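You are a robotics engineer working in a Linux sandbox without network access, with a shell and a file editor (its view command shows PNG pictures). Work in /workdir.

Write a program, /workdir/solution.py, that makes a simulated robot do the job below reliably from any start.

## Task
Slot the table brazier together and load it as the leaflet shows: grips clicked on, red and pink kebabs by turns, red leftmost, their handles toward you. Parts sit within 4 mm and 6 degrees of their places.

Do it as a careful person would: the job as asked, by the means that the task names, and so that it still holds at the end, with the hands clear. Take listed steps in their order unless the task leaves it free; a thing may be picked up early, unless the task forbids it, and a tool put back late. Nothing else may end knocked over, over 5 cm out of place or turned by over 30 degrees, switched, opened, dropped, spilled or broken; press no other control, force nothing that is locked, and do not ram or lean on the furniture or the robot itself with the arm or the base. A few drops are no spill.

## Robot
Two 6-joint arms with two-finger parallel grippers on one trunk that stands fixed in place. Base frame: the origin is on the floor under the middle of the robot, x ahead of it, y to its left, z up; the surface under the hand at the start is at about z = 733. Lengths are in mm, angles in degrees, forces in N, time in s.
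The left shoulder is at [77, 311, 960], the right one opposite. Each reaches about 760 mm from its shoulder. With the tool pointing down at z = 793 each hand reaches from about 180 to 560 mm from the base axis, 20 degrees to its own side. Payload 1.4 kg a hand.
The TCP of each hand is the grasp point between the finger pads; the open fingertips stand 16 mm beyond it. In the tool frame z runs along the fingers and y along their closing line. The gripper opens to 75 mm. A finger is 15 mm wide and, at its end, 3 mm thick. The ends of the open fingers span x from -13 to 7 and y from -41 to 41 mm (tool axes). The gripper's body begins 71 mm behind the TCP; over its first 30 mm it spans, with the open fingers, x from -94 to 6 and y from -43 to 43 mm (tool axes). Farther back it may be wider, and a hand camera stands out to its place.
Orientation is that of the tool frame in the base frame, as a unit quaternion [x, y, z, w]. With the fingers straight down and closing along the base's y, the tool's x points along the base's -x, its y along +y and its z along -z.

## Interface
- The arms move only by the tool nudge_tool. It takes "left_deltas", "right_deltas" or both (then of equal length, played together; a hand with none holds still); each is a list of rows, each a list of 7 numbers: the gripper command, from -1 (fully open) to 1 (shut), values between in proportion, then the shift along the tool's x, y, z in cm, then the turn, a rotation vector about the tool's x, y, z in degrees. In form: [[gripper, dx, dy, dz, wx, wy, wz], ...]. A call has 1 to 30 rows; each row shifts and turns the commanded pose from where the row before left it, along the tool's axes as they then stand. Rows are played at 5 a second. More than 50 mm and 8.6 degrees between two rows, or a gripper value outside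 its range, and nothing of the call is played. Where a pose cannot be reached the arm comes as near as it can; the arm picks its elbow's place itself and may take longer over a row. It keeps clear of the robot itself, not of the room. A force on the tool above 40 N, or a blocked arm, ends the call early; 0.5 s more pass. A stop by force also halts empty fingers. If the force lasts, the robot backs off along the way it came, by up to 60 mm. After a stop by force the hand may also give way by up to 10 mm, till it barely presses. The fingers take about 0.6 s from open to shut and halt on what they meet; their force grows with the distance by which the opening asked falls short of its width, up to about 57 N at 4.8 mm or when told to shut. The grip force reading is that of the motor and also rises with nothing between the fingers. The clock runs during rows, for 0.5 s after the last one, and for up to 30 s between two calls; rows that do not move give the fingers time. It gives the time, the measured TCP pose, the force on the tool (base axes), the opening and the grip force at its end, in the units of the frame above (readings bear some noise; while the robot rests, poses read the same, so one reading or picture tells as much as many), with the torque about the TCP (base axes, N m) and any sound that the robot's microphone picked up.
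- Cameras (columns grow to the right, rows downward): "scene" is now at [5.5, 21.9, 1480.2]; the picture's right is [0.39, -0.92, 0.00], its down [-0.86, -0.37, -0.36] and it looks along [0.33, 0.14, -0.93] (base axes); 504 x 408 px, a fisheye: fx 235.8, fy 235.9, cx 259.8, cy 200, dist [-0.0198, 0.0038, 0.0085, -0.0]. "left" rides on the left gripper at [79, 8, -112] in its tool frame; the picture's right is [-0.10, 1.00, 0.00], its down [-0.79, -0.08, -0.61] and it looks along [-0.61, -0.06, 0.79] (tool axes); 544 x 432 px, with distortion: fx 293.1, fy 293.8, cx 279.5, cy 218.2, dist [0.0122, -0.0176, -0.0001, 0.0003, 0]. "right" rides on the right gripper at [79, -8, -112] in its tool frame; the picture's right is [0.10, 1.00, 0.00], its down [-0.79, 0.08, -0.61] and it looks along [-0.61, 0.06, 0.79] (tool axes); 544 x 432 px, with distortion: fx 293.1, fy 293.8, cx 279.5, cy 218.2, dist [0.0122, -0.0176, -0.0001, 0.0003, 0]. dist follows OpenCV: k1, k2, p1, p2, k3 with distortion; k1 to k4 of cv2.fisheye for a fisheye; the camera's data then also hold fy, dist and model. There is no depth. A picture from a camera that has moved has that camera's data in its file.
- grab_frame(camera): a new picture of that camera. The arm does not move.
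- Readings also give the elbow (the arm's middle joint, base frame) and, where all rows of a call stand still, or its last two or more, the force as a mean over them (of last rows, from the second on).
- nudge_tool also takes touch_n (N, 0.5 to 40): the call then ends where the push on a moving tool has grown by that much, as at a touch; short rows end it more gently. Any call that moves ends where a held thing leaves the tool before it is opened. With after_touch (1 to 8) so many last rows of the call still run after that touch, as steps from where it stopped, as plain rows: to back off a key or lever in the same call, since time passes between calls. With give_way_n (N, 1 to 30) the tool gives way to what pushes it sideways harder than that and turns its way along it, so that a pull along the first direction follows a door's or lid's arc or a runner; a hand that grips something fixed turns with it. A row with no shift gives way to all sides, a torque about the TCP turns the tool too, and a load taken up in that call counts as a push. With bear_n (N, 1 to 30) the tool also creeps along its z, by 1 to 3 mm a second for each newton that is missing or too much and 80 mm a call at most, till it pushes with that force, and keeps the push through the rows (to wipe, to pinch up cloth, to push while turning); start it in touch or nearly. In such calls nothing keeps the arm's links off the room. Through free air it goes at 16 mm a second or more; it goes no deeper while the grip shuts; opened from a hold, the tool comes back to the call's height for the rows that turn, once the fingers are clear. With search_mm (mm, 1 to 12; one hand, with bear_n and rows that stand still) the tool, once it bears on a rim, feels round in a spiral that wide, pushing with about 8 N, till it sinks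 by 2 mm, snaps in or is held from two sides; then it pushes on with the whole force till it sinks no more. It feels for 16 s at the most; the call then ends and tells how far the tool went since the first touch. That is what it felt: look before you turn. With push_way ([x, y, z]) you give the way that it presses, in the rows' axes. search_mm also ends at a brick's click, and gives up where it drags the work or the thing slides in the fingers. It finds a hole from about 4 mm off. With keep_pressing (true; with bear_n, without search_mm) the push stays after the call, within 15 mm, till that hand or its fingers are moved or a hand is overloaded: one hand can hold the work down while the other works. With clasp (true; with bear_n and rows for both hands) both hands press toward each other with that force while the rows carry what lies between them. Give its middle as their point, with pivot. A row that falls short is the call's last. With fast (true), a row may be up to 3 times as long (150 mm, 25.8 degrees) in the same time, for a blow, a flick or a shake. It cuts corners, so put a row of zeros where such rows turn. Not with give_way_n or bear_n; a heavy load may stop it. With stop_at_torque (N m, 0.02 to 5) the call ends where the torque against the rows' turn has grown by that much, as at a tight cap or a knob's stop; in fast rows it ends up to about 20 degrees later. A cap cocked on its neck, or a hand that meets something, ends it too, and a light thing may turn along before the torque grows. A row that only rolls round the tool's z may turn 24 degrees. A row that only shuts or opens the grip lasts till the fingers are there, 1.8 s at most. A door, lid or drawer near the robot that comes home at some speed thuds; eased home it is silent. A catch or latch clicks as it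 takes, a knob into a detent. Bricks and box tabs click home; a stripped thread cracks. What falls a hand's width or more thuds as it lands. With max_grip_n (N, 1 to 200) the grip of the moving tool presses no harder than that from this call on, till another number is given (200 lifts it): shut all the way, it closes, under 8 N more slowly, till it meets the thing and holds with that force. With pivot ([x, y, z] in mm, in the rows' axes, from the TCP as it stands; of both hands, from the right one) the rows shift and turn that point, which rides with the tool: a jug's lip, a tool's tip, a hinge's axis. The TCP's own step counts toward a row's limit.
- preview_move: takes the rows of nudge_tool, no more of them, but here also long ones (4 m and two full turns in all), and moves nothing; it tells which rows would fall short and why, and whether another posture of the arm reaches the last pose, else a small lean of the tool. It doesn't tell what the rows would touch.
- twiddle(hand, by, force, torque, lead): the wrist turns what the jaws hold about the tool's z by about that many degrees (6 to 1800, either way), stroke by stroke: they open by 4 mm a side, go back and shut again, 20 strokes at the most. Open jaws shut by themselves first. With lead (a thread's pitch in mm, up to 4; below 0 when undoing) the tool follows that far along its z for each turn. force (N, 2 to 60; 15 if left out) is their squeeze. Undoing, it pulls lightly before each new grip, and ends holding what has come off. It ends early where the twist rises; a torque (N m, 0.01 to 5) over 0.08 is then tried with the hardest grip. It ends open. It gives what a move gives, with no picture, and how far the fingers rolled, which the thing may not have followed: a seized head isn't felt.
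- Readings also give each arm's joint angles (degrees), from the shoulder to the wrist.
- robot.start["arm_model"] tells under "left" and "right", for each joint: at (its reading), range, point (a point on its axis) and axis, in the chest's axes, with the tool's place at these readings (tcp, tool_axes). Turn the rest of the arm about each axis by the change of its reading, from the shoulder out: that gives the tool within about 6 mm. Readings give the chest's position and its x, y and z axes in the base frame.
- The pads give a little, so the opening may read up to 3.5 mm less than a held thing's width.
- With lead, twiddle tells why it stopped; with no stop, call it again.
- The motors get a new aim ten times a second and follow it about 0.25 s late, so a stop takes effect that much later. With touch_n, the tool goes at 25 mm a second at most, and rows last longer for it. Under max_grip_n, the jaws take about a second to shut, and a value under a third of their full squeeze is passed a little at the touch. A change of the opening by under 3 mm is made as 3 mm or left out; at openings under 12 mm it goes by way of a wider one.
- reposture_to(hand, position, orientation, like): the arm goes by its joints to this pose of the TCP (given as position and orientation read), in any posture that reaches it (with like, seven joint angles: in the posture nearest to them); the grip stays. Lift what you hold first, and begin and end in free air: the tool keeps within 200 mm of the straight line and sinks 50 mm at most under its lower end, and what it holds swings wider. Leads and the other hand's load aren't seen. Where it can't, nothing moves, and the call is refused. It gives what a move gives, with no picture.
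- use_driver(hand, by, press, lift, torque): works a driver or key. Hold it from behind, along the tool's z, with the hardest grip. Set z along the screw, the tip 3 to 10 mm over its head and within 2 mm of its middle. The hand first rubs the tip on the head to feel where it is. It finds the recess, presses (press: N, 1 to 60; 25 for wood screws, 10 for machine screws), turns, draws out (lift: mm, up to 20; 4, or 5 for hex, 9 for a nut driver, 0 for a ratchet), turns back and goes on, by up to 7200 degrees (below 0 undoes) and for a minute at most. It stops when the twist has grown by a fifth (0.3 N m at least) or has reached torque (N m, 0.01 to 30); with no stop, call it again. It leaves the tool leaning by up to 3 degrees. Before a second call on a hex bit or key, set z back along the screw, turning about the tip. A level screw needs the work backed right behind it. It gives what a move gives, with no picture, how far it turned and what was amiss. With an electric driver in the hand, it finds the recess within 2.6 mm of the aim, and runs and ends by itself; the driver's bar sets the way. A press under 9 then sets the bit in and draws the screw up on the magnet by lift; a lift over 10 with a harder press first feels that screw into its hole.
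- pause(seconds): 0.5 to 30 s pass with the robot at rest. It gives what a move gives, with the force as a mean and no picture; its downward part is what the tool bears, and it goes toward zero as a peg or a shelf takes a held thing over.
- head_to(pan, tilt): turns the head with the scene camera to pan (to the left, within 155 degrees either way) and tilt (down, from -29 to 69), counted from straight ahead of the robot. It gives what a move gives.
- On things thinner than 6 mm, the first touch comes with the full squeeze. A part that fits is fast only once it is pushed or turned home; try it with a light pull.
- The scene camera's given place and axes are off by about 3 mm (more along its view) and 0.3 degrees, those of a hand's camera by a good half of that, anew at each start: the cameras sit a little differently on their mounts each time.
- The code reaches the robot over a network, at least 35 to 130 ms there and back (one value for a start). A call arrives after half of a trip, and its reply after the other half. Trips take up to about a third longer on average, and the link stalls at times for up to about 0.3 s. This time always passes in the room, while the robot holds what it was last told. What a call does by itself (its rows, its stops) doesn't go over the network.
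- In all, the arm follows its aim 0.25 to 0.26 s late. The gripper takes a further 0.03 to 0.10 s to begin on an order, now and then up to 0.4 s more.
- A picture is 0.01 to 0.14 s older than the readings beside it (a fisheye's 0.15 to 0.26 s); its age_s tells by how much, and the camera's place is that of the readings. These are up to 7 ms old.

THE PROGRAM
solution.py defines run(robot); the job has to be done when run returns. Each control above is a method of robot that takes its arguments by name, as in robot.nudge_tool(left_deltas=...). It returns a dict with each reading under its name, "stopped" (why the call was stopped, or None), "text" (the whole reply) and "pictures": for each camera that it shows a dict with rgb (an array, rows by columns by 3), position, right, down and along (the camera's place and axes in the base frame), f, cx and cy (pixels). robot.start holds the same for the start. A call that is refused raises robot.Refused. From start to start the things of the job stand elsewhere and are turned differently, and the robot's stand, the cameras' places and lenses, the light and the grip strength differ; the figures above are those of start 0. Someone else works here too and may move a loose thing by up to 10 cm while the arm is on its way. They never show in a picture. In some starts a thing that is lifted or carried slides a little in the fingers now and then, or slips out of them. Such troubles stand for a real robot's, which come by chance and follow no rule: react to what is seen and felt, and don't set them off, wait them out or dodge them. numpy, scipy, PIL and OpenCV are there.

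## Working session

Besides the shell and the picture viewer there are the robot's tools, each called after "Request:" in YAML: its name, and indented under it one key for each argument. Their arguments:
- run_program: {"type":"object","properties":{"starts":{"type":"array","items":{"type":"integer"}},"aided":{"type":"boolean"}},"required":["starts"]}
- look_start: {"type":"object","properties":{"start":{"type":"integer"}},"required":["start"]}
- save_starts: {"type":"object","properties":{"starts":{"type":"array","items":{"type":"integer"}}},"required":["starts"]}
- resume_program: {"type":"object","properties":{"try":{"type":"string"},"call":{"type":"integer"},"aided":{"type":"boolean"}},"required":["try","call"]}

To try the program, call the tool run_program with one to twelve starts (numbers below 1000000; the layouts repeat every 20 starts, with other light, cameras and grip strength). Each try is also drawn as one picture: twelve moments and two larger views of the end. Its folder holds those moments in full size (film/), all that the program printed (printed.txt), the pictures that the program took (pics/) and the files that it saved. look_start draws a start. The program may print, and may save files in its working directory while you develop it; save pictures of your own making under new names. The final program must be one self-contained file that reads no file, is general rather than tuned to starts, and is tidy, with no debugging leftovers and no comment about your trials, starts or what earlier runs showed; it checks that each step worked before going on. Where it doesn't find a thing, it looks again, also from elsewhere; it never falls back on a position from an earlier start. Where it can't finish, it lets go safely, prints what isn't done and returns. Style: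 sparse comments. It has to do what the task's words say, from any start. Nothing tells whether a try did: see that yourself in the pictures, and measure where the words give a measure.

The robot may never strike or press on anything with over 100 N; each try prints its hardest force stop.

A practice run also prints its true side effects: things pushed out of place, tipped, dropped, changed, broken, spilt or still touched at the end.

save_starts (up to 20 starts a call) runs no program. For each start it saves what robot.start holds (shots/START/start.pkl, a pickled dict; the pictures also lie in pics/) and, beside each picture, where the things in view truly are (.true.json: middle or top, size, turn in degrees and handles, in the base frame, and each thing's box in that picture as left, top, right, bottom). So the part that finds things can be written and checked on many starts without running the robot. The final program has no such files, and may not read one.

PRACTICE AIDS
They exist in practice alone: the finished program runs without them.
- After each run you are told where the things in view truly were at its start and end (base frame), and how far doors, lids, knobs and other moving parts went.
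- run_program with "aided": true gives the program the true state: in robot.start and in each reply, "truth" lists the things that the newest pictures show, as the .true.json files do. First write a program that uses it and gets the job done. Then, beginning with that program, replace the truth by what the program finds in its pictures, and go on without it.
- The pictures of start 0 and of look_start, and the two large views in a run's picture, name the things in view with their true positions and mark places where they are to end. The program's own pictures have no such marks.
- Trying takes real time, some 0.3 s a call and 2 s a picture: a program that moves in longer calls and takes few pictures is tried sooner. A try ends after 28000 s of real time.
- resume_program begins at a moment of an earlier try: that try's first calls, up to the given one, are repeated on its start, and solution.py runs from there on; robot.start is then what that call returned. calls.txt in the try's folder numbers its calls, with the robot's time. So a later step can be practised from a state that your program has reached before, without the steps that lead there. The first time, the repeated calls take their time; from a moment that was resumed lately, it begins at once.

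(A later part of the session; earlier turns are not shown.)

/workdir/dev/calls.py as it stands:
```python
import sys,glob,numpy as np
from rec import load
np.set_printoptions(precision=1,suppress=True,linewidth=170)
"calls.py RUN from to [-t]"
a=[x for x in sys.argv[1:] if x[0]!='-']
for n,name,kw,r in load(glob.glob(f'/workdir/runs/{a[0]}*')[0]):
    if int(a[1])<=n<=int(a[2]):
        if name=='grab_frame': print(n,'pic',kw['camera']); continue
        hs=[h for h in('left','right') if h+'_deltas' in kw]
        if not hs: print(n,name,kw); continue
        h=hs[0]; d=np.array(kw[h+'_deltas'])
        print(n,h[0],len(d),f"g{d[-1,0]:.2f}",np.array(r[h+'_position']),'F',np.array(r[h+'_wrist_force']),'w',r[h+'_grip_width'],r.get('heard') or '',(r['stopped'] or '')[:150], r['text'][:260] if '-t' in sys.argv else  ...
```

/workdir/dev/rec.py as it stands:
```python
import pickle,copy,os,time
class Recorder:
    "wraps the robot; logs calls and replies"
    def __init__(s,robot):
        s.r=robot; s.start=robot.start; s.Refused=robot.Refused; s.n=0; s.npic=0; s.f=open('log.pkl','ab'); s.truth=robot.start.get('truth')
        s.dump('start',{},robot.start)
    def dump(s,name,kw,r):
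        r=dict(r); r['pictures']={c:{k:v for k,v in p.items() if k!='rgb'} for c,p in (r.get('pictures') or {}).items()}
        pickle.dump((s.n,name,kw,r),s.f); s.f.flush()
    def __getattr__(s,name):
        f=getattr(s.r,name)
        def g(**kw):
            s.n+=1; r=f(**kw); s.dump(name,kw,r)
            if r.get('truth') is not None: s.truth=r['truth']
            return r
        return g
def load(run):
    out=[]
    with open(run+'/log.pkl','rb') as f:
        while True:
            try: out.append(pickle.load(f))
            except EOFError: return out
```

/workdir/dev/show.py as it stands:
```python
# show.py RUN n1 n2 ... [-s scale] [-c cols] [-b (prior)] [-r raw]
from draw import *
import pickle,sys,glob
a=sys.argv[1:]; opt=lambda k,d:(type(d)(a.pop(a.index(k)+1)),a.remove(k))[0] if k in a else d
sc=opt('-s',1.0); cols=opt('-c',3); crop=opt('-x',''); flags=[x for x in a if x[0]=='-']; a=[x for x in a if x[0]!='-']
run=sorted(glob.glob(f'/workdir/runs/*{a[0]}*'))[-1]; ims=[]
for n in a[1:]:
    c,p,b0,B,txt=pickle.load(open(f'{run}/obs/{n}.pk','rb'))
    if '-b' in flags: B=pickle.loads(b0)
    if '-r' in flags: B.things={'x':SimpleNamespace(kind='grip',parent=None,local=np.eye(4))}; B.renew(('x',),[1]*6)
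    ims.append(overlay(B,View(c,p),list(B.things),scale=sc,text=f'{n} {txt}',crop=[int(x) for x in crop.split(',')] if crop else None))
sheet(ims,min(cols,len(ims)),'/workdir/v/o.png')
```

```bash
cd /workdir; cat dev/go.sh dev/driver.py; cat dev/lg.py; cp -r src bak/src_ctx12; bash dev/go.sh; cat src/g_looking.py
```

```text
#!/bin/bash
# usage: go.sh [run ck [steps]]  -> writes the dev driver as solution.py
cd /workdir; cp dev/driver.py solution.py
if [ -n "$2" ]; then sed -i "s/^RESUME=None/RESUME=('$(basename runs/$1*)',$2)/" solution.py; fi
if [ -n "$3" ]; then sed -i "s/^STEPS=999/STEPS=$3/" solution.py; fi
grep -E "^(RESUME|STEPS)" solution.py
import sys; sys.path[:0]=['/workdir/src','/workdir/dev']
import traceback
from j_job import *
from hook import *
notes(); watch(Watcher)
RESUME=None
STEPS=999
class Dev(Job):
    steps=0
    def step(s):
        checkpoint(s,' '.join(map(short,list(s.placed)[-1:]))+f" clock {s.reply['clock']:.0f} "+(errs(s.belief,s.robot.truth) if s.robot.truth else ''))
        Dev.steps+=1
        if Dev.steps>STEPS: raise KeyboardInterrupt
        return Job.step(s)
def run(robot):
    R=Dev(Recorder(robot))
    if RESUME: restore(R,*RESUME)
    try: R.work()
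    except KeyboardInterrupt: pass
    except Exception: log(traceback.format_exc())
    checkpoint(R,'end')
import sys,re,glob
"lg.py RUN [from_call [to_call]] [-p]: compact dev.log"
a=[x for x in sys.argv[1:] if x[0]!='-']; P='-p' in sys.argv; S='-s' in sys.argv
lo=int(a[1]) if len(a)>1 else 0; hi=int(a[2]) if len(a)>2 else 1e9; n=0; tb=None
for l in open(glob.glob(f'/workdir/runs/{a[0]}*/dev.log')[0]):
    m=re.match(r'(?:CHECKPOINT |  \[)(\d+)',l)
    if m: n=int(m[1])
    if not lo<=n<=hi: continue
    l=l.rstrip()
    if 'Traceback' in l: tb=[]; continue
    if tb is not None:
        m=re.match(r'  File .*line (\d+), in (\S+)',l)
        if m: tb.append(m[2]+':'+m[1])
        elif l[:1] not in(' ',''): print('  !!',l,' '.join(tb[3:])); tb=None
        continue
    if not l: continue
    if l.startswith('CHECK'):
        w=l.split(); keep=[x for x in w[1:] if ':' not in x or float(x.split(':')[1].split('/')[0])>10 or float(x.split('/')[1])>4 or (x.count('/')==2 and 8<float(x.split('/')[2])<150)]
        print('CK',' '.join(keep))
    elif l.startswith('  ['):
        if P: print(l)
    elif l.split()[0]=='fills': pass
    elif not S or l.split()[0] in('choose','end','pocket','slide','relay','check'): print(' ',re.sub(r'\s+',' ',l.replace('np.float64','')).replace('[ ','[').strip()[:170])
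RESUME=None
STEPS=999
from f_motion import *  # DEV
def note(*words): pass  # DEV


# ---------------------------------------------------------------- looking

LANDMARKS = ("base", "grate", "briquette", "end_plate", "side_plate", "grip", "tray", "red_kebab", "pink_kebab")


def centre(belief, name):
    return carry(belief.pose(name), [belief.shape(name).middle])[0]


def viewpoints(belief, hand, targets, distances, rng, count=500):
    """Random tool poses from which the hand's camera sees one of the points past the fingers."""
    targets = np.atleast_2d(targets)
    targets = targets[rng.integers(len(targets), size=count)]
    way = targets - shoulder(hand)
    joints = np.zeros((count, 6))
    joints[:, 0] = np.arctan2(way[:, 1], way[:, 0]) / DEG
    joints[:, 3:] = rng.uniform((25, -45, -105), (105, 45, 105), (count, 3))
    tools = forward(hand, joints)
    rays = unit(np.c_[rng.uniform(-0.38, -0.1, count), rng.uniform(-0.2, 0.2, count), np.ones(count)])
    seen = CAMERA_PLACE[hand] + rays * rng.uniform(*distances, (count, 1))
    tools[:, :3, 3] = targets - np.einsum("nij,nj->ni", tools[:, :3, :3], seen)
    joints, spare = belief.solve(hand, tools)
    return joints[spare > 6]


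def doubt_after(belief, view, names, H, root):
    """Log volume of the uncertainty of H x that a picture of these things would leave."""
    information = np.eye(root.shape[1])
    E = visible_edges(belief, view, names)
    if E is not None:
        J = np.einsum("nk,nkr->nr", E.across, linearise(belief, view, E, root)[1])
        information += (J.T * E.count * np.where(norm(E.contrast) > 0, 0.5, 0.15) / E.sigma ** 2) @ J
    A = H @ root
    return np.linalg.slogdet(A @ np.linalg.solve(information, A.T) + 0.04 * np.eye(len(H)))[1] / 2


class Watcher(Rig):
    """Keeps the belief true to the pictures."""

    def __init__(self, robot):
        super().__init__(robot)
        self.rng = np.random.default_rng(0)

    def slack(self, name):
        """How a thing may have moved unnoticed: in the fingers, in its seat or on the table."""
        parent = self.belief.things[name].parent
        if parent in HANDS:
            return [4, 0.5, 4, 1.5, 8, 1.5], self.belief.pose(parent)
        return ([2, 2, 3, 2, 2, 2] if parent else [6, 6, 0.3, 0.3, 0.3, 4]), shift(*centre(self.belief, name))

    def observe(self, camera, focus=(), extra=3):
        """Takes a picture and fits the things in focus and a few others. Returns the fits by name."""
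        self.view = self.picture(camera)
        B, view = self.belief, self.view
        if camera in HANDS and not B.held(camera) and B.spread(view.key, camera)[1] > 0.12:
            fit(B, view, [camera])
        names = B.named(*LANDMARKS)
        E = visible_edges(B, view, names)
        weight = np.zeros(len(names)) if E is None else np.bincount(
            E.owner, E.count * np.where(norm(E.contrast) > 0, 1, 0.3), len(names))
        others = [names[k] for k in np.argsort(-weight) if weight[k] > 6 and names[k] not in focus]
        anchors = [name for name in others if B.things[name].parent not in HANDS]
        if anchors and B.spread(view.key, anchors[0])[3:].max() > 1.0:
            fit(B, view, anchors[:6])
        fits = {name: track(B, view, name) for name in others[:extra]}
        fits.update({name: track(B, view, name, self.slack(name)) for name in focus})
        return fits

    def aim_camera(self, hand, targets, names, H, distances=(230, 330), margin=35.0, tries=14):
        """Takes the hand to where a picture of the named things tells most about H x."""
        B = self.belief
        joints = viewpoints(B, hand, targets, distances, self.rng)[:90]
        if len(joints):
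            joints = joints[clearance(B, hand, B.true_tool(hand, joints), reach=margin + 5) >= margin][:tries]
        variance, axes = np.linalg.eigh(B.P)
        root, here, costs = axes * np.sqrt(np.maximum(variance, 0)), B.joints[hand], []
        for candidate in joints:
            B.joints[hand] = candidate
            costs.append(doubt_after(B, self.lens[hand], names, H, root) + 0.25 * effort(hand, here, candidate))
        B.joints[hand] = here
        for k in np.argsort(costs)[:3]:
            if plan_path(B, hand, joints[k], 0.75 * margin) is not None:
                self.travel(hand, joints[k], 0.75 * margin)
                return True
        return False

    def calibrate(self, hand, views=6):
        """Learns how the arm's readings err, from views of the things on its side of the table."""
        B = self.belief
        names = B.named(*LANDMARKS)
        targets = [centre(B, n) for n in names if (centre(B, n)[1] - 30) * SIDE[hand] > -120]
        H = np.vstack([np.eye(len(B.x))[B.blocks[hand, part]] / np.c_[ARM_ERRORS[part]] * 6
                       for part in ("zero", "sag", "stand")])
        for k in range(views):
            wary = B.spread(hand)[3:].max() > 1.0
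            if self.aim_camera(hand, targets, names, H, (330, 400) if wary else (230, 340), 80 if wary else 45):
                self.observe(hand, extra=6)
        self.park(hand)


COUNTS = dict(leaflet=1, tray=1, base=1, grate=1, rack=1, side_plate=2, red_kebab=3, pink_kebab=3, briquette=2, grip=2,
              end_plate=2)
KINDS = {kind + (str(k + 1) if count > 1 else ""): kind for kind, count in COUNTS.items() for k in range(count)}
TALLEST = TABLE + 132


class Finder(Watcher):
    """Finds the things that the belief lacks."""

    def __init__(self, robot):
        super().__init__(robot)
        self.calibrated, self.inspected = set(), set()

    def missing(self, *kinds):
        return [name for name, kind in KINDS.items() if kind in kinds and name not in self.belief.things]

    def forget(self, name):
        self.belief.things.pop(name, None)
        self.inspected.discard(name)

    def overview(self, pan):
        self.take(self.robot.head_to(pan=pan, tilt=58))
        B = self.belief
        self.view = self.picture("scene")
        for name in B.named("base", "tray"):
            track(B, self.view, name, ([45, 45, 0.3, 0.2, 0.2, 10], shift(*centre(B, name))))
        shot, spots = Snapshot(B, self.view), table_spots(150, TABLE)
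        if not B.things:
            B.front = np.percentile(spots[shot.lookup(shot.like, spots, channel=WOOD) > 0.6, 0], 1) - 8
        for name in B.named("grate", "briquette", "grip", "red_kebab", "pink_kebab", "end_plate"):
            if B.things[name].parent is None and is_gone(B, shot, name):
                self.forget(name)
        note("fills", *FILLS); FILLS.clear()  # DEV
        return shot

    def glance(self, points, shots, distances):
        """Adds a picture of the points by a free hand, from a side that the earlier ones were not taken from."""
        B, options, target = self.belief, [], points.mean(0)
        seen = unit(np.array([B.mounts["scene"][:3, 3]] + [shot.pose[:3, 3] for shot in shots]) - target)
        for hand in [hand for hand in HANDS if not B.held(hand) and target[1] * SIDE[hand] > -150]:
            lens, joints = self.lens[hand], viewpoints(B, hand, target, distances, self.rng, 800)[:200]
            if len(joints):
                tools = B.true_tool(hand, joints)
                cameras = tools @ B.mounts[hand]
                uv = lens.project(carry(inv(cameras), points))
                shown = (lens.inside(uv, 15) > sample(silhouette(B, lens, B.pose(lens.key), [hand], 8), uv)).mean(1)
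                ways = unit(cameras[:, :3, 3] - target)
                novelty = np.minimum(np.arccos((ways @ seen.T).max(1)) / DEG, 25) - 60 * np.maximum(0.8 - ways[:, 2], 0)
                costs = 2 * effort(hand, B.joints[hand], joints) - novelty - 80 * shown - target[1] * SIDE[hand] / 10
                clear = clearance(B, hand, tools, ignore=[OTHER[hand]]) > 30
                options += [(cost, hand, j) for cost, j in zip(costs[clear], joints[clear])]
        for _, hand, joints in sorted(options, key=lambda option: option[0])[:5]:
            if not B.held(OTHER[hand]):
                self.park(OTHER[hand])
            if plan_path(B, hand, joints) is not None:
                self.travel(hand, joints)
                self.observe(hand, extra=4)
                shots.append(Snapshot(B, self.view))
                return True
        return False

    def spot_all(self, shot):
        for name, kind in KINDS.items():
            if name not in self.belief.things and kind != "end_plate":
                spot(self.belief, shot, name, "racked_sides" if kind == "rack" else kind, self.rng)

    def find_end_plates(self, shots):
        """These may stand, lie or lean, also on one another; it takes several views to tell."""
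        B, names = self.belief, self.missing("end_plate")
        spots = table_spots(B.front + 20, TABLE + 40)
        dark = shots[0].lookup(cv2.erode(shots[0].evidence(B), square(3)), spots, channel=DARK) > 0.5
        if dark.sum() < 15:
            dark = norm(spots - centre(B, "rack") - (130, 0, 0)) < 120
        for _ in range(4):
            self.glance(self.rng.choice(spots[dark], 60), shots, (300, 420))
        self.shots = shots  # DEV
        agreement = place_end_plates(B, shots, names, self.rng)
        note("end plates", agreement)  # DEV
        self.inspected |= {name for name in names if agreement[name] > 0.33}

    def inspect(self, name):
        """Settles from near whether a grip stands or lies, and which side its pocket is on."""
        B, shots = self.belief, []
        for _ in range(3):
            if not self.glance(carry(B.pose(name), B.shape(name).corners), shots, (190, 250)):
                break
            if len(shots) > 1 and settle_grip(B, shots, name):
                note("pocket", name, GRIPS)  # DEV
                return self.inspected.add(name)
            note("unsure", name, GRIPS)  # DEV
        raise Lost(name)

    def search(self, *kinds):
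        """Looks over the table by the head's camera, and for missing things of these kinds also by the hands'."""
        B, plain = self.belief, set(kinds) - {"end_plate"}
        B.floor = TALLEST
        try:
            for hand in HANDS:
                self.park(hand)
            for pan in (0, 25, -25):
                if pan == 0 or self.missing(*plain):
                    shots = [self.overview(pan)]
                    self.spot_all(shots[0])
            if "tray" in B.things and "rack" in B.things:
                B.fence = np.array([min(B.pose("tray")[1, 3] - 380, -600), B.pose("rack")[1, 3] + 450])
            for hand in sorted(set(HANDS) - self.calibrated, reverse=True):
                self.calibrate(hand)
                self.calibrated.add(hand)
            if self.missing(*kinds):
                self.shut_free_hands()
            for y, x in zip(*grid((330, 0, -330), (320, 600))):
                if self.missing(*plain) and self.glance(np.c_[circle(120, 12, x, y), [TABLE] * 12], shots, (360, 440)):
                    self.spot_all(shots.pop())
            if self.missing(*set(kinds) - plain):
                self.find_end_plates(shots)
        finally:
            B.floor = TABLE

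    def shut_free_hands(self):
        for hand in HANDS:
            if not self.belief.held(hand):
                self.jaws(hand, 4)
```

Request:
run_program:
  starts: [78,31,34,56]
  aided: true

```text
start 78: the program ran to its end; ended at 902 s after 532 calls; force stops 0; side effects: none; picture: runs/043_start78/film.png
truly, at the start (base frame, mm): brazier base middle [562.0, 18.0, 747.0], turned -91.0 degrees; brazier end plate middle [600.0, 330.0, 801.0], turned -90.0 degrees; notched side plate middle [490.0, 330.0, 776.0], turned -90.0 degrees; brazier end plate middle [717.0, 358.0, 753.0], turned -88.0 degrees; notched side plate middle [545.0, 330.0, 776.0], turned -90.0 degrees; coal grate middle [369.0, 251.0, 749.0], turned -95.0 degrees; charcoal briquette middle [370.0, 94.0, 749.0], turned 175.0 degrees; charcoal briquette middle [379.0, -13.0, 749.0], turned -48.0 degrees; lamb cube kebab middle [528.0, -222.0, 751.0], turned -95.0 degrees; minced kebab middle [520.0, -316.0, 751.0], turned -95.0 degrees; lamb cube kebab middle [524.0, -269.0, 751.0], turned -95.0 degrees; minced kebab middle [508.0, -457.0, 751.0], turned -95.0 degrees; lamb cube kebab middle [512.0, -410.0, 751.0], turned -95.0 degrees; minced kebab middle [516.0, -363.0, 751.0], turned -95.0 degrees; wooden carrying grip middle [319.0, -190.0, 739.0], turned 95.0 degrees; wooden carrying grip middle [328.0, -313.0, 746.0], turned -76.0 degrees
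truly, at the end (base frame, mm): brazier base middle [469.0, 4.0, 747.0], turned -77.0 degrees; brazier end plate middle [441.0, 123.0, 803.0], turned -167.0 degrees; notched side plate middle [405.0, -10.0, 809.0], turned 103.0 degrees; brazier end plate middle [495.0, -114.0, 804.0], turned -167.0 degrees; notched side plate middle [532.0, 19.0, 809.0], turned 103.0 degrees; coal grate middle [471.0, 6.0, 791.0], turned -77.0 degrees; charcoal briquette middle [454.0, 71.0, 795.0], turned 103.0 degrees; charcoal briquette middle [485.0, -60.0, 794.0], turned 103.0 degrees; lamb cube kebab middle [448.0, -58.0, 839.0], turned -77.0 degrees; minced kebab middle [422.0, 53.0, 839.0], turned -77.0 degrees; lamb cube kebab middle [414.0, 90.0, 839.0], turned -77.0 degrees; minced kebab middle [457.0, -94.0, 839.0], turned -77.0 degrees; lamb cube kebab middle [430.0, 16.0, 839.0], turned -77.0 degrees; minced kebab middle [439.0, -21.0, 839.0], turned -77.0 degrees; wooden carrying grip middle [495.0, -113.0, 863.0], turned 13.0 degrees; wooden carrying grip middle [441.0, 123.0, 863.0], turned 13.0 degrees
setback: no spot to leave briquette2 for another grasp
the brazier is assembled and loaded

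start 31: the program ran to its end; ended at 846 s after 516 calls; force stops 0; side effects: none; picture: runs/043_start31/film.png
truly, at the start (base frame, mm): brazier base middle [528.0, 110.0, 747.0], turned -85.0 degrees; brazier end plate middle [550.0, 430.0, 801.0], turned -90.0 degrees; notched side plate middle [440.0, 430.0, 776.0], turned -90.0 degrees; brazier end plate middle [721.0, 449.0, 744.0], turned -101.0 degrees; notched side plate middle [495.0, 430.0, 776.0], turned -90.0 degrees; coal grate middle [322.0, 449.0, 749.0], turned -92.0 degrees; charcoal briquette middle [309.0, 240.0, 749.0], turned 96.0 degrees; charcoal briquette middle [371.0, 222.0, 749.0], turned -87.0 degrees; lamb cube kebab middle [520.0, -137.0, 751.0], turned -87.0 degrees; minced kebab middle [525.0, -231.0, 751.0], turned -87.0 degrees; lamb cube kebab middle [523.0, -184.0, 751.0], turned -87.0 degrees; minced kebab middle [534.0, -371.0, 751.0], turned -87.0 degrees; lamb cube kebab middle [531.0, -324.0, 751.0], turned -87.0 degrees; minced kebab middle [528.0, -278.0, 751.0], turned -87.0 degrees; wooden carrying grip middle [340.0, -25.0, 739.0], turned -153.0 degrees; wooden carrying grip middle [323.0, -174.0, 746.0], turned -101.0 degrees
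truly, at the end (base frame, mm): brazier base middle [490.0, 92.0, 747.0], turned -80.0 degrees; brazier end plate middle [469.0, 212.0, 803.0], turned 10.0 degrees; notched side plate middle [426.0, 81.0, 808.0], turned 100.0 degrees; brazier end plate middle [511.0, -28.0, 803.0], turned -170.0 degrees; notched side plate middle [554.0, 103.0, 808.0], turned 100.0 degrees; coal grate middle [491.0, 93.0, 791.0], turned -80.0 degrees; charcoal briquette middle [503.0, 26.0, 795.0], turned 100.0 degrees; charcoal briquette middle [481.0, 160.0, 795.0], turned -80.0 degrees; lamb cube kebab middle [441.0, 181.0, 839.0], turned -80.0 degrees; minced kebab middle [459.0, 67.0, 839.0], turned -80.0 degrees; lamb cube kebab middle [452.0, 104.0, 839.0], turned -80.0 degrees; minced kebab middle [447.0, 143.0, 839.0], turned -80.0 degrees; lamb cube kebab middle [464.0, 30.0, 839.0], turned -81.0 degrees; minced kebab middle [473.0, -6.0, 839.0], turned -80.0 degrees; wooden carrying grip middle [511.0, -28.0, 863.0], turned 10.0 degrees; wooden carrying grip middle [469.0, 212.0, 863.0], turned 10.0 degrees
red_kebab3 does not sit right
the brazier is assembled and loaded

start 34: the program ran to its end; ended at 768 s after 473 calls; force stops 0; side effects: none; picture: runs/043_start34/film.png
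truly, at the start (base frame, mm): brazier base middle [507.0, 110.0, 747.0], turned -88.0 degrees; brazier end plate middle [550.0, 430.0, 801.0], turned -90.0 degrees; notched side plate middle [440.0, 430.0, 776.0], turned -90.0 degrees; brazier end plate middle [605.0, 430.0, 801.0], turned -90.0 degrees; notched side plate middle [495.0, 430.0, 776.0], turned -90.0 degrees; coal grate middle [337.0, 403.0, 749.0], turned -88.0 degrees; charcoal briquette middle [317.0, 172.0, 749.0], turned 111.0 degrees; charcoal briquette middle [330.0, -14.0, 749.0], turned 30.0 degrees; lamb cube kebab middle [495.0, -148.0, 751.0], turned -92.0 degrees; minced kebab middle [492.0, -242.0, 751.0], turned -92.0 degrees; lamb cube kebab middle [493.0, -195.0, 751.0], turned -92.0 degrees; minced kebab middle [488.0, -383.0, 751.0], turned -92.0 degrees; lamb cube kebab middle [489.0, -336.0, 751.0], turned -92.0 degrees; minced kebab middle [491.0, -289.0, 751.0], turned -92.0 degrees; wooden carrying grip middle [304.0, -167.0, 739.0], turned 66.0 degrees; wooden carrying grip middle [281.0, -275.0, 746.0], turned -63.0 degrees
truly, at the end (base frame, mm): brazier base middle [500.0, 89.0, 747.0], turned -82.0 degrees; brazier end plate middle [484.0, 210.0, 803.0], turned 8.0 degrees; notched side plate middle [436.0, 81.0, 808.0], turned 98.0 degrees; brazier end plate middle [517.0, -32.0, 803.0], turned -172.0 degrees; notched side plate middle [564.0, 98.0, 808.0], turned 98.0 degrees; coal grate middle [500.0, 90.0, 791.0], turned -82.0 degrees; charcoal briquette middle [494.0, 156.0, 795.0], turned 98.0 degrees; charcoal briquette middle [509.0, 23.0, 795.0], turned -82.0 degrees; lamb cube kebab middle [452.0, 178.0, 839.0], turned -82.0 degrees; minced kebab middle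 [460.0, 141.0, 839.0], turned -82.0 degrees; lamb cube kebab middle [462.0, 103.0, 839.0], turned -82.0 degrees; minced kebab middle [466.0, 66.0, 839.0], turned -82.0 degrees; lamb cube kebab middle [473.0, 28.0, 839.0], turned -83.0 degrees; minced kebab middle [479.0, -9.0, 839.0], turned -82.0 degrees; wooden carrying grip middle [516.0, -31.0, 863.0], turned -172.0 degrees; wooden carrying grip middle [484.0, 210.0, 863.0], turned 8.0 degrees
red_kebab2 does not sit right
the brazier is assembled and loaded

start 56: the program ran to its end; ended at 531 s after 281 calls; force stops 6, the hardest at 40 N; side effects: none; picture: runs/043_start56/film.png
truly, at the start (base frame, mm): brazier base middle [531.0, 50.0, 747.0], turned -94.0 degrees; brazier end plate middle [663.0, 390.0, 749.0], turned 91.0 degrees; notched side plate middle [440.0, 380.0, 776.0], turned -90.0 degrees; brazier end plate middle [620.0, 496.0, 759.0], turned -89.0 degrees; notched side plate middle [495.0, 380.0, 776.0], turned -90.0 degrees; coal grate middle [322.0, 345.0, 749.0], turned -86.0 degrees; charcoal briquette middle [305.0, 74.0, 749.0], turned 28.0 degrees; charcoal briquette middle [359.0, -66.0, 749.0], turned -111.0 degrees; lamb cube kebab middle [493.0, -205.0, 751.0], turned -78.0 degrees; minced kebab middle [512.0, -297.0, 751.0], turned -78.0 degrees; lamb cube kebab middle [503.0, -251.0, 751.0], turned -78.0 degrees; minced kebab middle [540.0, -435.0, 751.0], turned -78.0 degrees; lamb cube kebab middle [531.0, -389.0, 751.0], turned -78.0 degrees; minced kebab middle [521.0, -343.0, 751.0], turned -78.0 degrees; wooden carrying grip middle [280.0, -121.0, 746.0], turned -99.0 degrees; wooden carrying grip middle [292.0, -287.0, 746.0], turned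 -64.0 degrees
truly, at the end (base frame, mm): brazier base middle [505.0, 149.0, 747.0], turned -62.0 degrees; brazier end plate middle [448.0, 257.0, 803.0], turned 28.0 degrees; notched side plate middle [275.0, -31.0, 734.0], turned 98.0 degrees; brazier end plate middle [562.0, 41.0, 803.0], turned -152.0 degrees; notched side plate middle [495.0, 467.0, 775.0], turned -90.0 degrees; coal grate middle [322.0, 345.0, 749.0], turned -86.0 degrees; charcoal briquette middle [370.0, 85.0, 749.0], turned 42.0 degrees; charcoal briquette middle [396.0, -55.0, 749.0], turned -67.0 degrees; lamb cube kebab middle [493.0, -205.0, 751.0], turned -78.0 degrees; minced kebab middle [512.0, -297.0, 751.0], turned -78.0 degrees; lamb cube kebab middle [503.0, -251.0, 751.0], turned -78.0 degrees; minced kebab middle [540.0, -435.0, 751.0], turned -78.0 degrees; lamb cube kebab middle [531.0, -389.0, 751.0], turned -78.0 degrees; minced kebab middle [521.0, -343.0, 751.0], turned -78.0 degrees; wooden carrying grip middle [383.0, -138.0, 746.0], turned -108.0 degrees; wooden carrying grip middle [292.0, -287.0, 746.0], turned -64.0 degrees
setback: no end_plate found
setback: lost sight of end_plate2
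setback: lost sight of end_plate2
setback: lost sight of end_plate2
setback: no end_plate found
setback: the hand met something
setback: the move was stopped
setback: the move was stopped
setback: the move was stopped
setback: the move was stopped
setback: the move was stopped
setback: the arm fell short
setback: the arm fell short
not done: grate, side_plate1, side_plate2, red_kebab1, red_kebab2, red_kebab3, pink_kebab1, pink_kebab2, pink_kebab3, briquette1, briquette2, grip1, grip2
```

```bash
cd /workdir/dev; python3 lg.py 043_start56 | cut -c1-220 | head -150
```

```text
CK 0 clock 0 t=0
  end plates {'end_plate1': (0.12866895799517558), 'end_plate2': 0.0}
CK 40 clock 81 E1:54/22/30 t=95
  slide [509.7 64.5] -79.23366965353303 [35. 40. 33. 23.] [2.2]
  at grasp [0.1 -0.1 0.2]
  closed 2.9 [0.2 0.1 -0.1 -0.1 0. -0. ]
  slid [0.8 -0.4 -0.6 -0.3 -0.3 0.1] [0.3 0.2 0.5 4.8 3. -4.5]
CK 61 clock 117 E1:54/22/30 t=126
  end plates {'end_plate1': (0.1266660891948144), 'end_plate2': 0.0}
  !! f_motion.Setback: no end_plate found fetch:322
CK 77 clock 152 E1:51/18/24 t=159
  end plates {'end_plate1': (0.17679788068539912), 'end_plate2': (0.47107918549895067)}
  choose ('left', 'end_plate2') skew [-90.7 4.4 14.4 27.1 48.9 -12.6] 29.3
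  !! f_motion.Lost: lost sight of end_plate2 fetch:325 pick:73 seize:56 confirm:20
CK 97 clock 197 E1:42/15/23 t=202
  choose ('left', 'end_plate2') skew [-90.7 4.4 14.4 27.1 48.9 -12.6] 29.9
  !! f_motion.Lost: lost sight of end_plate2 fetch:325 pick:73 seize:56 confirm:20
CK 105 clock 212 E1:42/15/23 t=216
  choose ('left', 'end_plate2') skew [-90.7 4.4 14.4 27.1 48.9 -12.6] 30.8
  !! f_motion.Lost: lost sight of end_plate2 fetch:325 pick:73 seize:56 confirm:20
CK 113 clock 228 E1:42/15/23 t=228
  choose ('left', 'end_plate2') skew [-91. 3.4 14.1 20.6 49.4 -9.6] 31.0
  at grasp [-0. 0.6 0.8]
  closed 5.0 [0.3 -12.7 1.3 4. -1.4 2.3]
  in hand 2.9 [1. 0.1 2.9 2.1 -4.7 -0.9]
CK 121 clock 241 E1:75/13/20 E2:7/0/9 t=242
  put end_plate2 left ('end_plate', 0) [inf inf]
  taking [-0.1 -0.1 1.2]
  closed 2.9 [0.5 -0.5 0.5 0.2 0.1 0.1]
CK 136 clock 269 E1:74/12/27 E2:3/0/60 t=278
  put end_plate2 right ('end_plate', 0) [inf inf]
  taking [-0.8 0.1 1.3]
  closed 2.9 [-1.1 -0.3 0.3 -0.1 -0.4 0. ]
CK 151 clock 295 E1:74/12/27 t=314
  put end_plate2 left ('end_plate', 0) [inf 0.7]
  blind [0. -0.5 29.3 -0.1 -0.1 -0.2]
  mouth [-0.8 -0.2 30.6 -0.2 -0.1 -0.2] [0.4 0.3 0.4 0.1 0.2 0.1]
  dip (0, 0) [-0.3 0.3 10.7 0.1 0.1 0.1] [-0.1 0.1 0.7]
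  down [-0.6 -0.4 -1.2 -0. 0. 0.1] [-0.5 -0.4 1.8]
  placed [-0.4 -0.3 -0.5 -0.1 0. -0.1]
CK 164 E2 clock 316 E1:78/9/27 t=340
  end plates {'end_plate1': (0.322070526764787)}
  !! f_motion.Setback: no end_plate found fetch:322
CK 181 E2 clock 348 t=367
  end plates {'end_plate1': (0.5556518562589859)}
  choose ('left', 'end_plate1') skew [-3.7 22.3 28.3 69.6 13.1 9.2] 12.1
  at grasp [0.6 0.6 3.8]
  closed 4.7 [-2.7 2.3 -1.4 -0.7 -0.9 -0.1]
  in hand 4.7 [1.1 0.6 7.2 -1.3 -3.4 -0.3]
CK 202 E2 clock 384 t=400
  put end_plate1 left ('end_plate', 1) [inf inf]
  taking [-0.2 -0.5 -0.8]
  closed 2.9 [-1.4 0.5 -0.8 0.1 -0.4 -0.3]
CK 217 E2 clock 412 E1:3/0/55 t=434
  put end_plate1 right ('end_plate', 1) [inf 0.9]
  blind [-0.1 1.2 27. 0. 0.1 -0. ]
  mouth [1. 1.1 26. 0.1 -0. -0.1] [0.4 0.3 0.3 0.2 0.2 0.1]
  dip (0, 0) [0.3 -0.9 11.9 -0. -0.1 -0. ] [0.3 -0.8 1.9]
  down [0.2 -0.9 -1.3 -0.1 -0.2 -0.1] [-0. -0.7 1.7]
  placed [-0.5 -0.2 -1.1 0. -0.1 -0. ]
CK 230 E1 clock 431 t=456
  choose ('left', 'side_plate1') flat [0.9 0. 60.9 179.4 0. -14.1] 0.7
  at grasp [-0.1 -0.5 -0.3]
  closed 2.9 [-0.7 -0.1 -0.4 0.1 0.1 -0.2]
  in hand 2.9 [-0.8 0.1 -1. -0.6 0.2 0.2]
CK 239 E1 clock 448 t=471
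  put side_plate1 left ('side_plate', 0) [0.5 inf]
  blind [-0.1 0.1 72.8 -0. 0.1 -0. ]
  mouth [-1. 4.2 71.2 3. -0.3 0.2] [0.4 0.3 0.3 0.2 0.2 0.2]
  dip (0, 0) [0. -0.1 53.6 -0.1 -0. 0.1] [-0.1 0.1 -1.5]
  down [5.1 3.2 15.3 0. -0.7 0.8] [-3.9 4.2 18. ]
  !! f_motion.Setback: the hand met something carry_on:295 put:211 glide:281 settle:247
  !! f_motion.Setback: the move was stopped park:269 travel:257
  !! f_motion.Setback: the move was stopped park:269 travel:257
  !! f_motion.Setback: the move was stopped park:269 travel:257
  !! f_motion.Setback: the move was stopped park:269 travel:257
  !! f_motion.Setback: the move was stopped park:269 travel:257
  !! f_motion.Setback: the arm fell short park:269 travel:259
  !! f_motion.Setback: the arm fell short park:269 travel:259
CK 281 end t=599
```

View /workdir/runs/043_start56/film.png

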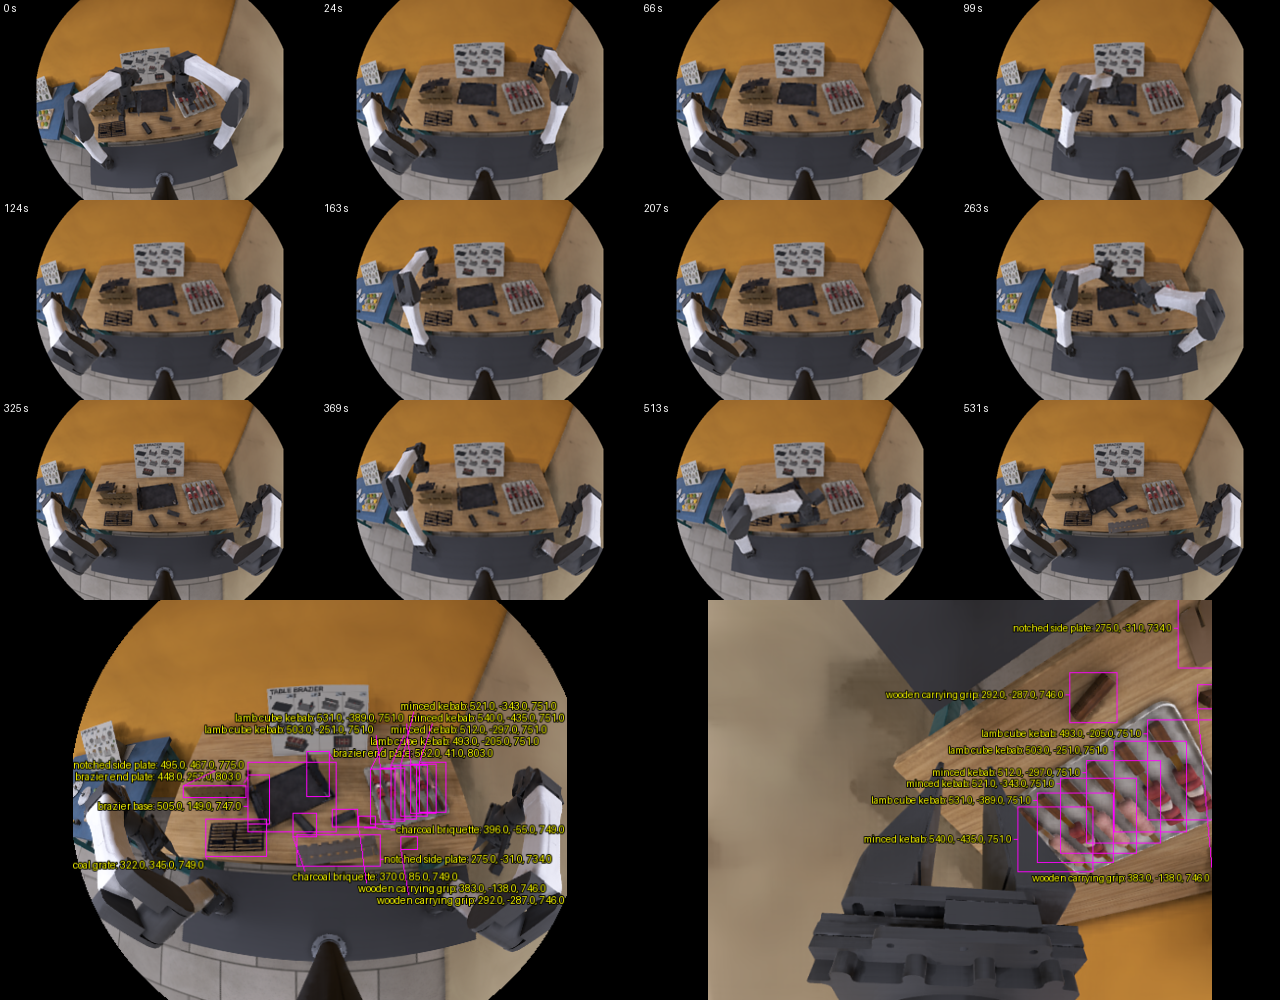

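```bash
cd /workdir/dev; python3 lg.py 043_start56 236 262 -p | cut -c1-260; python3 calls.py 043_start56 240 262 -t | cut -c1-250
```

```text
  [239] L G:110/83/2.1 S2:57/75/1.5 S1*:37/93/1.5
  in hand 2.9 [-0.8 0.1 -1. -0.6 0.2 0.2]
CK 239 E1 clock 448 t=471
  put side_plate1 left ('side_plate', 0) [0.5 inf]
  [241] L E1:24/86/0.8 Q2:20/91/1.7 Q1:18/91/1.1 S1*:37/74/0.3 B*:11/97/0.8
  blind [-0.1 0.1 72.8 -0. 0.1 -0. ]
  [246] L E1:21/86/2.2 Q2:21/91/1.0 Q1:19/91/0.2 S1*:28/93/2.2 B*:10/95/0.2
  [247] R G:20/98/1.9 E1:13/42/0.5 E2:18/88/0.6 S1*:66/79/1.7 B*:14/93/1.4
  mouth [-1. 4.2 71.2 3. -0.3 0.2] [0.4 0.3 0.3 0.2 0.2 0.2]
  dip (0, 0) [0. -0.1 53.6 -0.1 -0. 0.1] [-0.1 0.1 -1.5]
  down [5.1 3.2 15.3 0. -0.7 0.8] [-3.9 4.2 18. ]
  !! f_motion.Setback: the hand met something carry_on:295 put:211 glide:281 settle:247
  !! f_motion.Setback: the move was stopped park:269 travel:257
  !! f_motion.Setback: the move was stopped park:269 travel:257
  !! f_motion.Setback: the move was stopped park:269 travel:257
  !! f_motion.Setback: the move was stopped park:269 travel:257
  !! f_motion.Setback: the move was stopped park:269 travel:257
  !! f_motion.Setback: the arm fell short park:269 travel:259
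  !! f_motion.Setback: the arm fell short park:269 travel:259
240 l 30 g1.00 [439.3  37.4 925.7] F [-3.2  2.1 -4.1] w 2.9   clock: 455.2
left_position: [439.3, 37.4, 925.7]
left_orientation: [0.627, 0.771, -0.047, 0.1]
left_wrist_force: [-3.2, 2.1, -4.1]
left_torque: [-0.05, 0.01, -0.01]
left_grip_width: 2.9
left_gripper_force: 58.2
left_joint angles: [36.2, 41.3, 0.0, 59.8, 67.7, 
241 pic left
242 r 18 g0.36 [330.6 -20.9 946.4] F [-1.   0.4  2. ] w 23.8   clock: 460.0
left_position: [439.4, 37.4, 925.6]
left_orientation: [0.627, 0.771, -0.047, 0.1]
left_wrist_force: [-2.1, 1.0, -3.6]
left_torque: [-0.03, -0.02, 0.05]
left_grip_width: 2.9
left_gripper_force: 58.0
left_joint angles: [36.1, 41.4, 0.0, 59.8, 67.7, 
243 l 3 g1.00 [438.7  37.5 905.7] F [ 6.8 -5.3 -3.2] w 2.9   clock: 461.2
left_position: [438.7, 37.5, 905.7]
left_orientation: [0.629, 0.77, -0.05, 0.095]
left_wrist_force: [6.8, -5.3, -3.2]
left_torque: [0.02, 0.0, 0.02]
left_grip_width: 2.9
left_gripper_force: 58.2
left_joint angles: [36.1, 41.8, 0.0, 63.5, 64.1, 83.
244 l 2 g1.00 [440.7  36.4 914.6] F [-2.1  1.  -6. ] w 2.9   clock: 462.2
left_position: [440.7, 36.4, 914.6]
left_orientation: [0.626, 0.771, -0.05, 0.102]
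left_wrist_force: [-2.1, 1.0, -6.0]
left_torque: [-0.03, -0.07, 0.02]
left_grip_width: 2.9
left_gripper_force: 58.3
left_joint angles: [36.0, 41.5, 0.0, 62.0, 65.1,
245 l 2 g1.00 [439.4  37.1 909.7] F [ 6.5 -5.9 -2.8] w 2.9   clock: 463.2
left_position: [439.4, 37.1, 909.7]
left_orientation: [0.627, 0.771, -0.051, 0.1]
left_wrist_force: [6.5, -5.9, -2.8]
left_torque: [0.02, -0.02, -0.01]
left_grip_width: 2.9
left_gripper_force: 58.3
left_joint angles: [36.0, 41.4, 0.0, 63.2, 64.2, 
246 pic left
247 pic right
248 l 3 g1.00 [440.4  38.9 908.2] F [ 6.5 -5.3 -3.2] w 2.9   clock: 465.1
left_position: [440.4, 38.9, 908.2]
left_orientation: [0.628, 0.769, -0.032, 0.117]
left_wrist_force: [6.5, -5.3, -3.2]
left_torque: [-0.01, -0.04, -0.04]
left_grip_width: 2.9
left_gripper_force: 57.5
left_joint angles: [36.6, 38.9, 0.0, 68.0, 59.
249 l 6 g1.00 [439.8  38.6 892.7] F [ 3.7 -1.5 -2.9] w 2.9   clock: 466.9
left_position: [439.8, 38.6, 892.7]
left_orientation: [0.628, 0.768, -0.032, 0.119]
left_wrist_force: [3.7, -1.5, -2.9]
left_torque: [0.01, 0.0, -0.03]
left_grip_width: 2.9
left_gripper_force: 57.6
left_joint angles: [36.6, 38.9, 0.0, 71.7, 55.9, 
250 l 11 g1.00 [435.7  42.4 854.2] F [-5.5  4.6 28.7] w 2.9   clock: 469.7
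left_position: [435.7, 42.4, 854.2]
left_orientation: [0.624, 0.773, -0.029, 0.114]
left_wrist_force: [-5.5, 4.6, 28.7]
left_torque: [-0.5, 0.14, -0.02]
left_grip_width: 2.9
left_gripper_force: 58.1
left_joint angles: [36.7, 39.9, 0.0, 78.8, 48.3,
251 l 10 g1.00 [421.9  40.6 897.8] F [ -5.6   3.6 -29.6] w 3.2   clock: 472.2
left_position: [421.9, 40.6, 897.8]
left_orientation: [0.626, 0.773, -0.062, 0.082]
left_wrist_force: [-5.6, 3.6, -29.6]
left_torque: [-0.26, 0.73, -0.03]
left_grip_width: 3.2
left_gripper_force: 58.3
left_joint angles: [36.5, 39.5, 0.0, 69.1, 62.
252 l 3 g1.00 [431.2  38.3 903.4] F [  0.1   1.1 -31.4] w 3.6   clock: 473.4
left_position: [431.2, 38.3, 903.4]
left_orientation: [0.63, 0.769, -0.049, 0.099]
left_wrist_force: [0.1, 1.1, -31.4]
left_torque: [-0.25, 0.86, -0.07]
left_grip_width: 3.6
left_gripper_force: 58.0
left_joint angles: [36.6, 39.5, 0.0, 67.8, 61.5,
253 l 2 g1.00 [434.3  40.1 905.4] F [ 11.8  -9.4 -29.8] w 3.6   clock: 474.4
left_position: [434.3, 40.1, 905.4]
left_orientation: [0.628, 0.77, -0.041, 0.102]
left_wrist_force: [11.8, -9.4, -29.8]
left_torque: [-0.26, 0.91, -0.04]
left_grip_width: 3.6
left_gripper_force: 57.9
left_joint angles: [36.5, 39.4, 0.0, 67.7, 61.
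254 l 2 g1.00 [422.5  38.  891. ] F [  5.5  -3.9 -17.6] w 2.9  stopped in row 2 (left hand): the force on the tool passed its limit at 40 N (the readings are from after the stop); the commanded pose is now the mea clock: 475.4
left_position: [422.5, 38.0, 891.0]
left_orientation: [0.629, 0.771, -0.065, 0.079]
left_wrist_force: [5.5, -3.9, -17.6]
left_torque: [-0.35, 0.0, 0.0]
left_grip_width: 2.9
left_gripper_force: 58.0
left_joint angles: [36.6, 40.6, 0.0, 68.8, 61.8, 
255 l 9 g1.00 [422.9  39.5 933.4] F [ -8.6   7.2 -31. ] w 3.2   clock: 477.8
left_position: [422.9, 39.5, 933.4]
left_orientation: [0.628, 0.772, -0.069, 0.068]
left_wrist_force: [-8.6, 7.2, -31.0]
left_torque: [-0.21, 0.71, -0.02]
left_grip_width: 3.2
left_gripper_force: 58.4
left_joint angles: [36.3, 42.0, 0.0, 56.8, 73.
256 l 25 g1.00 [422.5  50.4 916.6] F [-14.6   7.  -31.2] w 3.2  stopped in row 3 (left hand): the force on the tool passed its limit at 40 N (the readings are from after the stop); the commanded pose is now the mea clock: 478.9
left_position: [422.5, 50.4, 916.6]
left_orientation: [0.608, 0.787, -0.092, 0.048]
left_wrist_force: [-14.6, 7.0, -31.2]
left_torque: [-0.3, 0.71, -0.1]
left_grip_width: 3.2
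left_gripper_force: 57.9
left_joint angles: [34.2, 43.3, 0.0, 58.4, 73.5
257 l 24 g1.00 [433.1  64.6 901.6] F [ -1.5   2.3 -21.8] w 2.9  stopped in row 3 (left hand): the force on the tool passed its limit at 40 N (the readings are from after the stop); the commanded pose is now the mea clock: 480.1
left_position: [433.1, 64.6, 901.6]
left_orientation: [0.592, 0.799, -0.093, 0.046]
left_wrist_force: [-1.5, 2.3, -21.8]
left_torque: [-0.24, -0.05, 0.12]
left_grip_width: 2.9
left_gripper_force: 57.5
left_joint angles: [31.8, 44.0, 0.0, 60.6, 70.
258 l 9 g1.00 [446.   56.1 943.1] F [ -3.    0.9 -29.2] w 3.2   clock: 482.5
left_position: [446.0, 56.1, 943.1]
left_orientation: [0.593, 0.797, -0.103, 0.061]
left_wrist_force: [-3.0, 0.9, -29.2]
left_torque: [-0.44, 0.05, -0.06]
left_grip_width: 3.2
left_gripper_force: 57.7
left_joint angles: [31.4, 48.6, 0.0, 43.0, 82.
259 l 24 g1.00 [451.6  67.5 924.1] F [ -0.1  -1.5 -26.7] w 3.2  stopped in row 3 (left hand): the force on the tool passed its limit at 40 N (the readings are from after the stop); the commanded pose is now the mea clock: 483.6
left_position: [451.6, 67.5, 924.1]
left_orientation: [0.576, 0.808, -0.114, 0.047]
left_wrist_force: [-0.1, -1.5, -26.7]
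left_torque: [-0.24, 0.55, -0.06]
left_grip_width: 3.2
left_gripper_force: 58.4
left_joint angles: [29.3, 49.7, 0.0, 45.4, 80
260 l 24 g1.00 [462.1  83.  908. ] F [ -7.    3.5 -21.7] w 2.9  stopped in row 3 (left hand): the force on the tool passed its limit at 40 N (the readings are from after the stop); the commanded pose is now the mea clock: 484.7
left_position: [462.1, 83.0, 908.0]
left_orientation: [0.563, 0.818, -0.108, 0.043]
left_wrist_force: [-7.0, 3.5, -21.7]
left_torque: [-0.11, -0.08, 0.07]
left_grip_width: 2.9
left_gripper_force: 57.8
left_joint angles: [27.3, 50.8, 0.0, 47.2, 78.
261 l 24 g1.00 [469.7 131.6 908.6] F [-0.9 -2.2 -6.3] w 2.9  stopped in row 5 (left hand): the force on the tool passed its limit at 40 N (the readings are from after the stop); the commanded pose is now the mea clock: 486.2
left_position: [469.7, 131.6, 908.6]
left_orientation: [0.502, 0.855, -0.121, 0.043]
left_wrist_force: [-0.9, -2.2, -6.3]
left_torque: [-0.02, -0.14, 0.28]
left_grip_width: 2.9
left_gripper_force: 57.5
left_joint angles: [20.5, 47.2, 0.0, 53.7, 76
262 l 22 g1.00 [ 147.6  463.1 1008.3] F [ 4.5 13.5  3.6] w 2.9   clock: 491.3
left_position: [147.6, 463.1, 1008.3]
left_orientation: [-0.412, 0.894, 0.158, 0.079]
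left_wrist_force: [4.5, 13.5, 3.6]
left_torque: [-0.42, 0.6, -0.75]
left_grip_width: 2.9
left_gripper_force: 57.9
left_joint angles: [-50.1, -24.7, 0.0, 117.6, 7
```

```bash
cd /workdir/dev; python3 show.py 043_start56 241 246 247 -s 1.6 -c 2; cat hook.py | head -90
```

```text
import sys,os,time,pickle; sys.path[:0]=['/workdir/src','/workdir/dev']
import d_vision, g_looking
from draw import *
from rec import Recorder
np.set_printoptions(precision=1,suppress=True,linewidth=170)
LOG=None; T0=time.time()
def log(*a):
    global LOG
    if LOG is None: LOG=open('dev.log','a')
    print(*a,file=LOG,flush=True)
def truth_things(B,truth,sig=1.5,seed=0):
    cnt={}; rng=np.random.default_rng(seed)
    for t in truth:
        k,T=true_pose(t); sg=[sig,sig,.3,.1,.1,1]
        if 'plate' in k: sg=[sig,sig,.5,1,.3,1]
        if k in('grate','briquette','grip'): T[2,3]+=TABLE-carry(T,SHAPES[k].corners)[:,2].min()
        if t['tilt']>45: sg=[sig,.5,sig,.5,1,.5] if k=='grip' else [2,2,2,2,2,2]
        if 'kebab' in k:
            sg=[2,sig,.5,3,1,1]; T[2,3]=751.7
        cnt[k]=cnt.get(k,0)+1; n=k if k in('base','grate') else f'{k}{cnt[k]}'; B.put(n,k,T,sg)
        if k=='end_plate' and t['tilt'] in(98,99) and t['centre'][2]<=745: snap(B,n)
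    sp=min(B.named('side_plate'),key=lambda n:B.pose(n)[0,3])
    B.put('rack','rack',shift(*B.pose(sp)[:2,3],TABLE)@turn('z',-90),[1]*6)
    kb=B.named('red_kebab','pink_kebab')
    B.put('tray','tray',shift(*np.mean([carry(B.pose(n),[[-35,0,0]])[0] for n in kb],0)[:2],TABLE)@turn('z',heading(B.pose(kb[0]))),[2,2,.3,.1,.1,1])
    B.fence=np.array([B.pose('tray')[1,3]-380,B.pose('rack')[1,3]+450])
def watch(cls):
    "logs each observation and keeps picture + belief"
    pic,obs=cls.picture,cls.observe
    def picture(s,c):
        s._view=pic(s,c); s._before=pickle.dumps(slim(s.belief)); return s._view
    def observe(s,c,focus=(),*a,**k):
        r=obs(s,c,focus,*a,**k); n=s.robot.n
        txt=' '.join(f"{short(n_)}{'*' if n_ in focus else ''}:{f.seen:.0f}/{f.quality*100:.0f}/{f.step:.1f}" for n_,f in r.items())
        log(f'  [{n}] {c[0].upper()} {txt}')
        v=s._view; os.makedirs('obs',exist_ok=True)
        pickle.dump((c,dict(rgb=v.rgb.astype('u1'),f=v.focal[0],fy=v.focal[1],cx=v.centre[0],cy=v.centre[1],dist=v.dist,model='fish' if v.fisheye else ''),s._before,slim(s.belief),txt),open(f'obs/{n}.pk','wb'))
        return r
    cls.picture,cls.observe=picture,observe
def slim(B):
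    import copy; B=copy.copy(B); return B
def short(n): return {'end_':'E','side':'S','grat':'G','briq':'Q','grip':'g','red_':'r','pink':'p','base':'B','tray':'T'}.get(n[:4],n)+(n[-1] if n[-1].isdigit() else '')
def checkpoint(R,tag=''):
    d={k:v for k,v in R.__dict__.items() if k not in('robot','_view','_before','reply','view','shots')}
    pickle.dump(d,open(f'ck{R.robot.n}.pk','wb')); log(f'CHECKPOINT {R.robot.n} {tag} t={time.time()-T0:.0f}')
def restore(R,run,n):
    R.__dict__.update(pickle.load(open(f'/workdir/runs/{run}/ck{n}.pk','rb'))); R.robot.n=n; R.take(R.robot.start)
    for p in R.placed.values(): p.__dict__.setdefault('on','base')
def state(R,h):
    r=R.reply; return f"lag{R.lag(h)} F{np.array(r[h+'_wrist_force'])} w{r[h+'_grip_width']} gf{r[h+'_gripper_force']} {r['stopped'] or ''}"
def snap(B,name):
    T=B.pose(name); p=T[:3,3]
    W=shift(p[0],p[1],0)@turn('z',heading(T))@turn('x',99.0); W[2,3]+=TABLE-carry(W,B.shape(name).corners)[:,2].min()
    B.put(name,'end_plate',W,[.2]*6); B.loosen(name,[1.5,1.5,0,0,0,1],shift(*carry(W,[(0,0,62)])[0]))
def upgrade(R):
    B=R.belief
    if not hasattr(B,'pressing'): B.pressing=dict.fromkeys(HANDS,0.0)
def tr(R,key):
    return [(t['centre'],t['yaw'],t['tilt']) for t in R.robot.truth if key in t['name']]

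def err(B,n,tr):
    k=B.things[n].kind; T=B.pose(n); c=carry(T,[SHAPES[k].middle])[0]
    ts=[true_pose(t)[1] for t in tr if KIND.get(t['name'])==k]
    if not ts: return ''
    W=min(ts,key=lambda W:norm(carry(W,[SHAPES[k].middle])[0]-c))
    return f"{norm(carry(W,[SHAPES[k].middle])[0]-c):.0f}/{abs(wrap(heading(T)-heading(W),180)):.0f}"+(f"/{np.arccos(np.clip(T[:3,2]@W[:3,2],-1,1))/DEG:.0f}" if k in('grip','end_plate') else '')
def errs(B,tr): return ' '.join(f'{short(n)}:{err(B,n,tr)}' for n in B.things if err(B,n,tr))
def notes():
    for m in ('g_looking','i_handling','j_job'): __import__(m).note=lambda *a:log('   ',*a)
```

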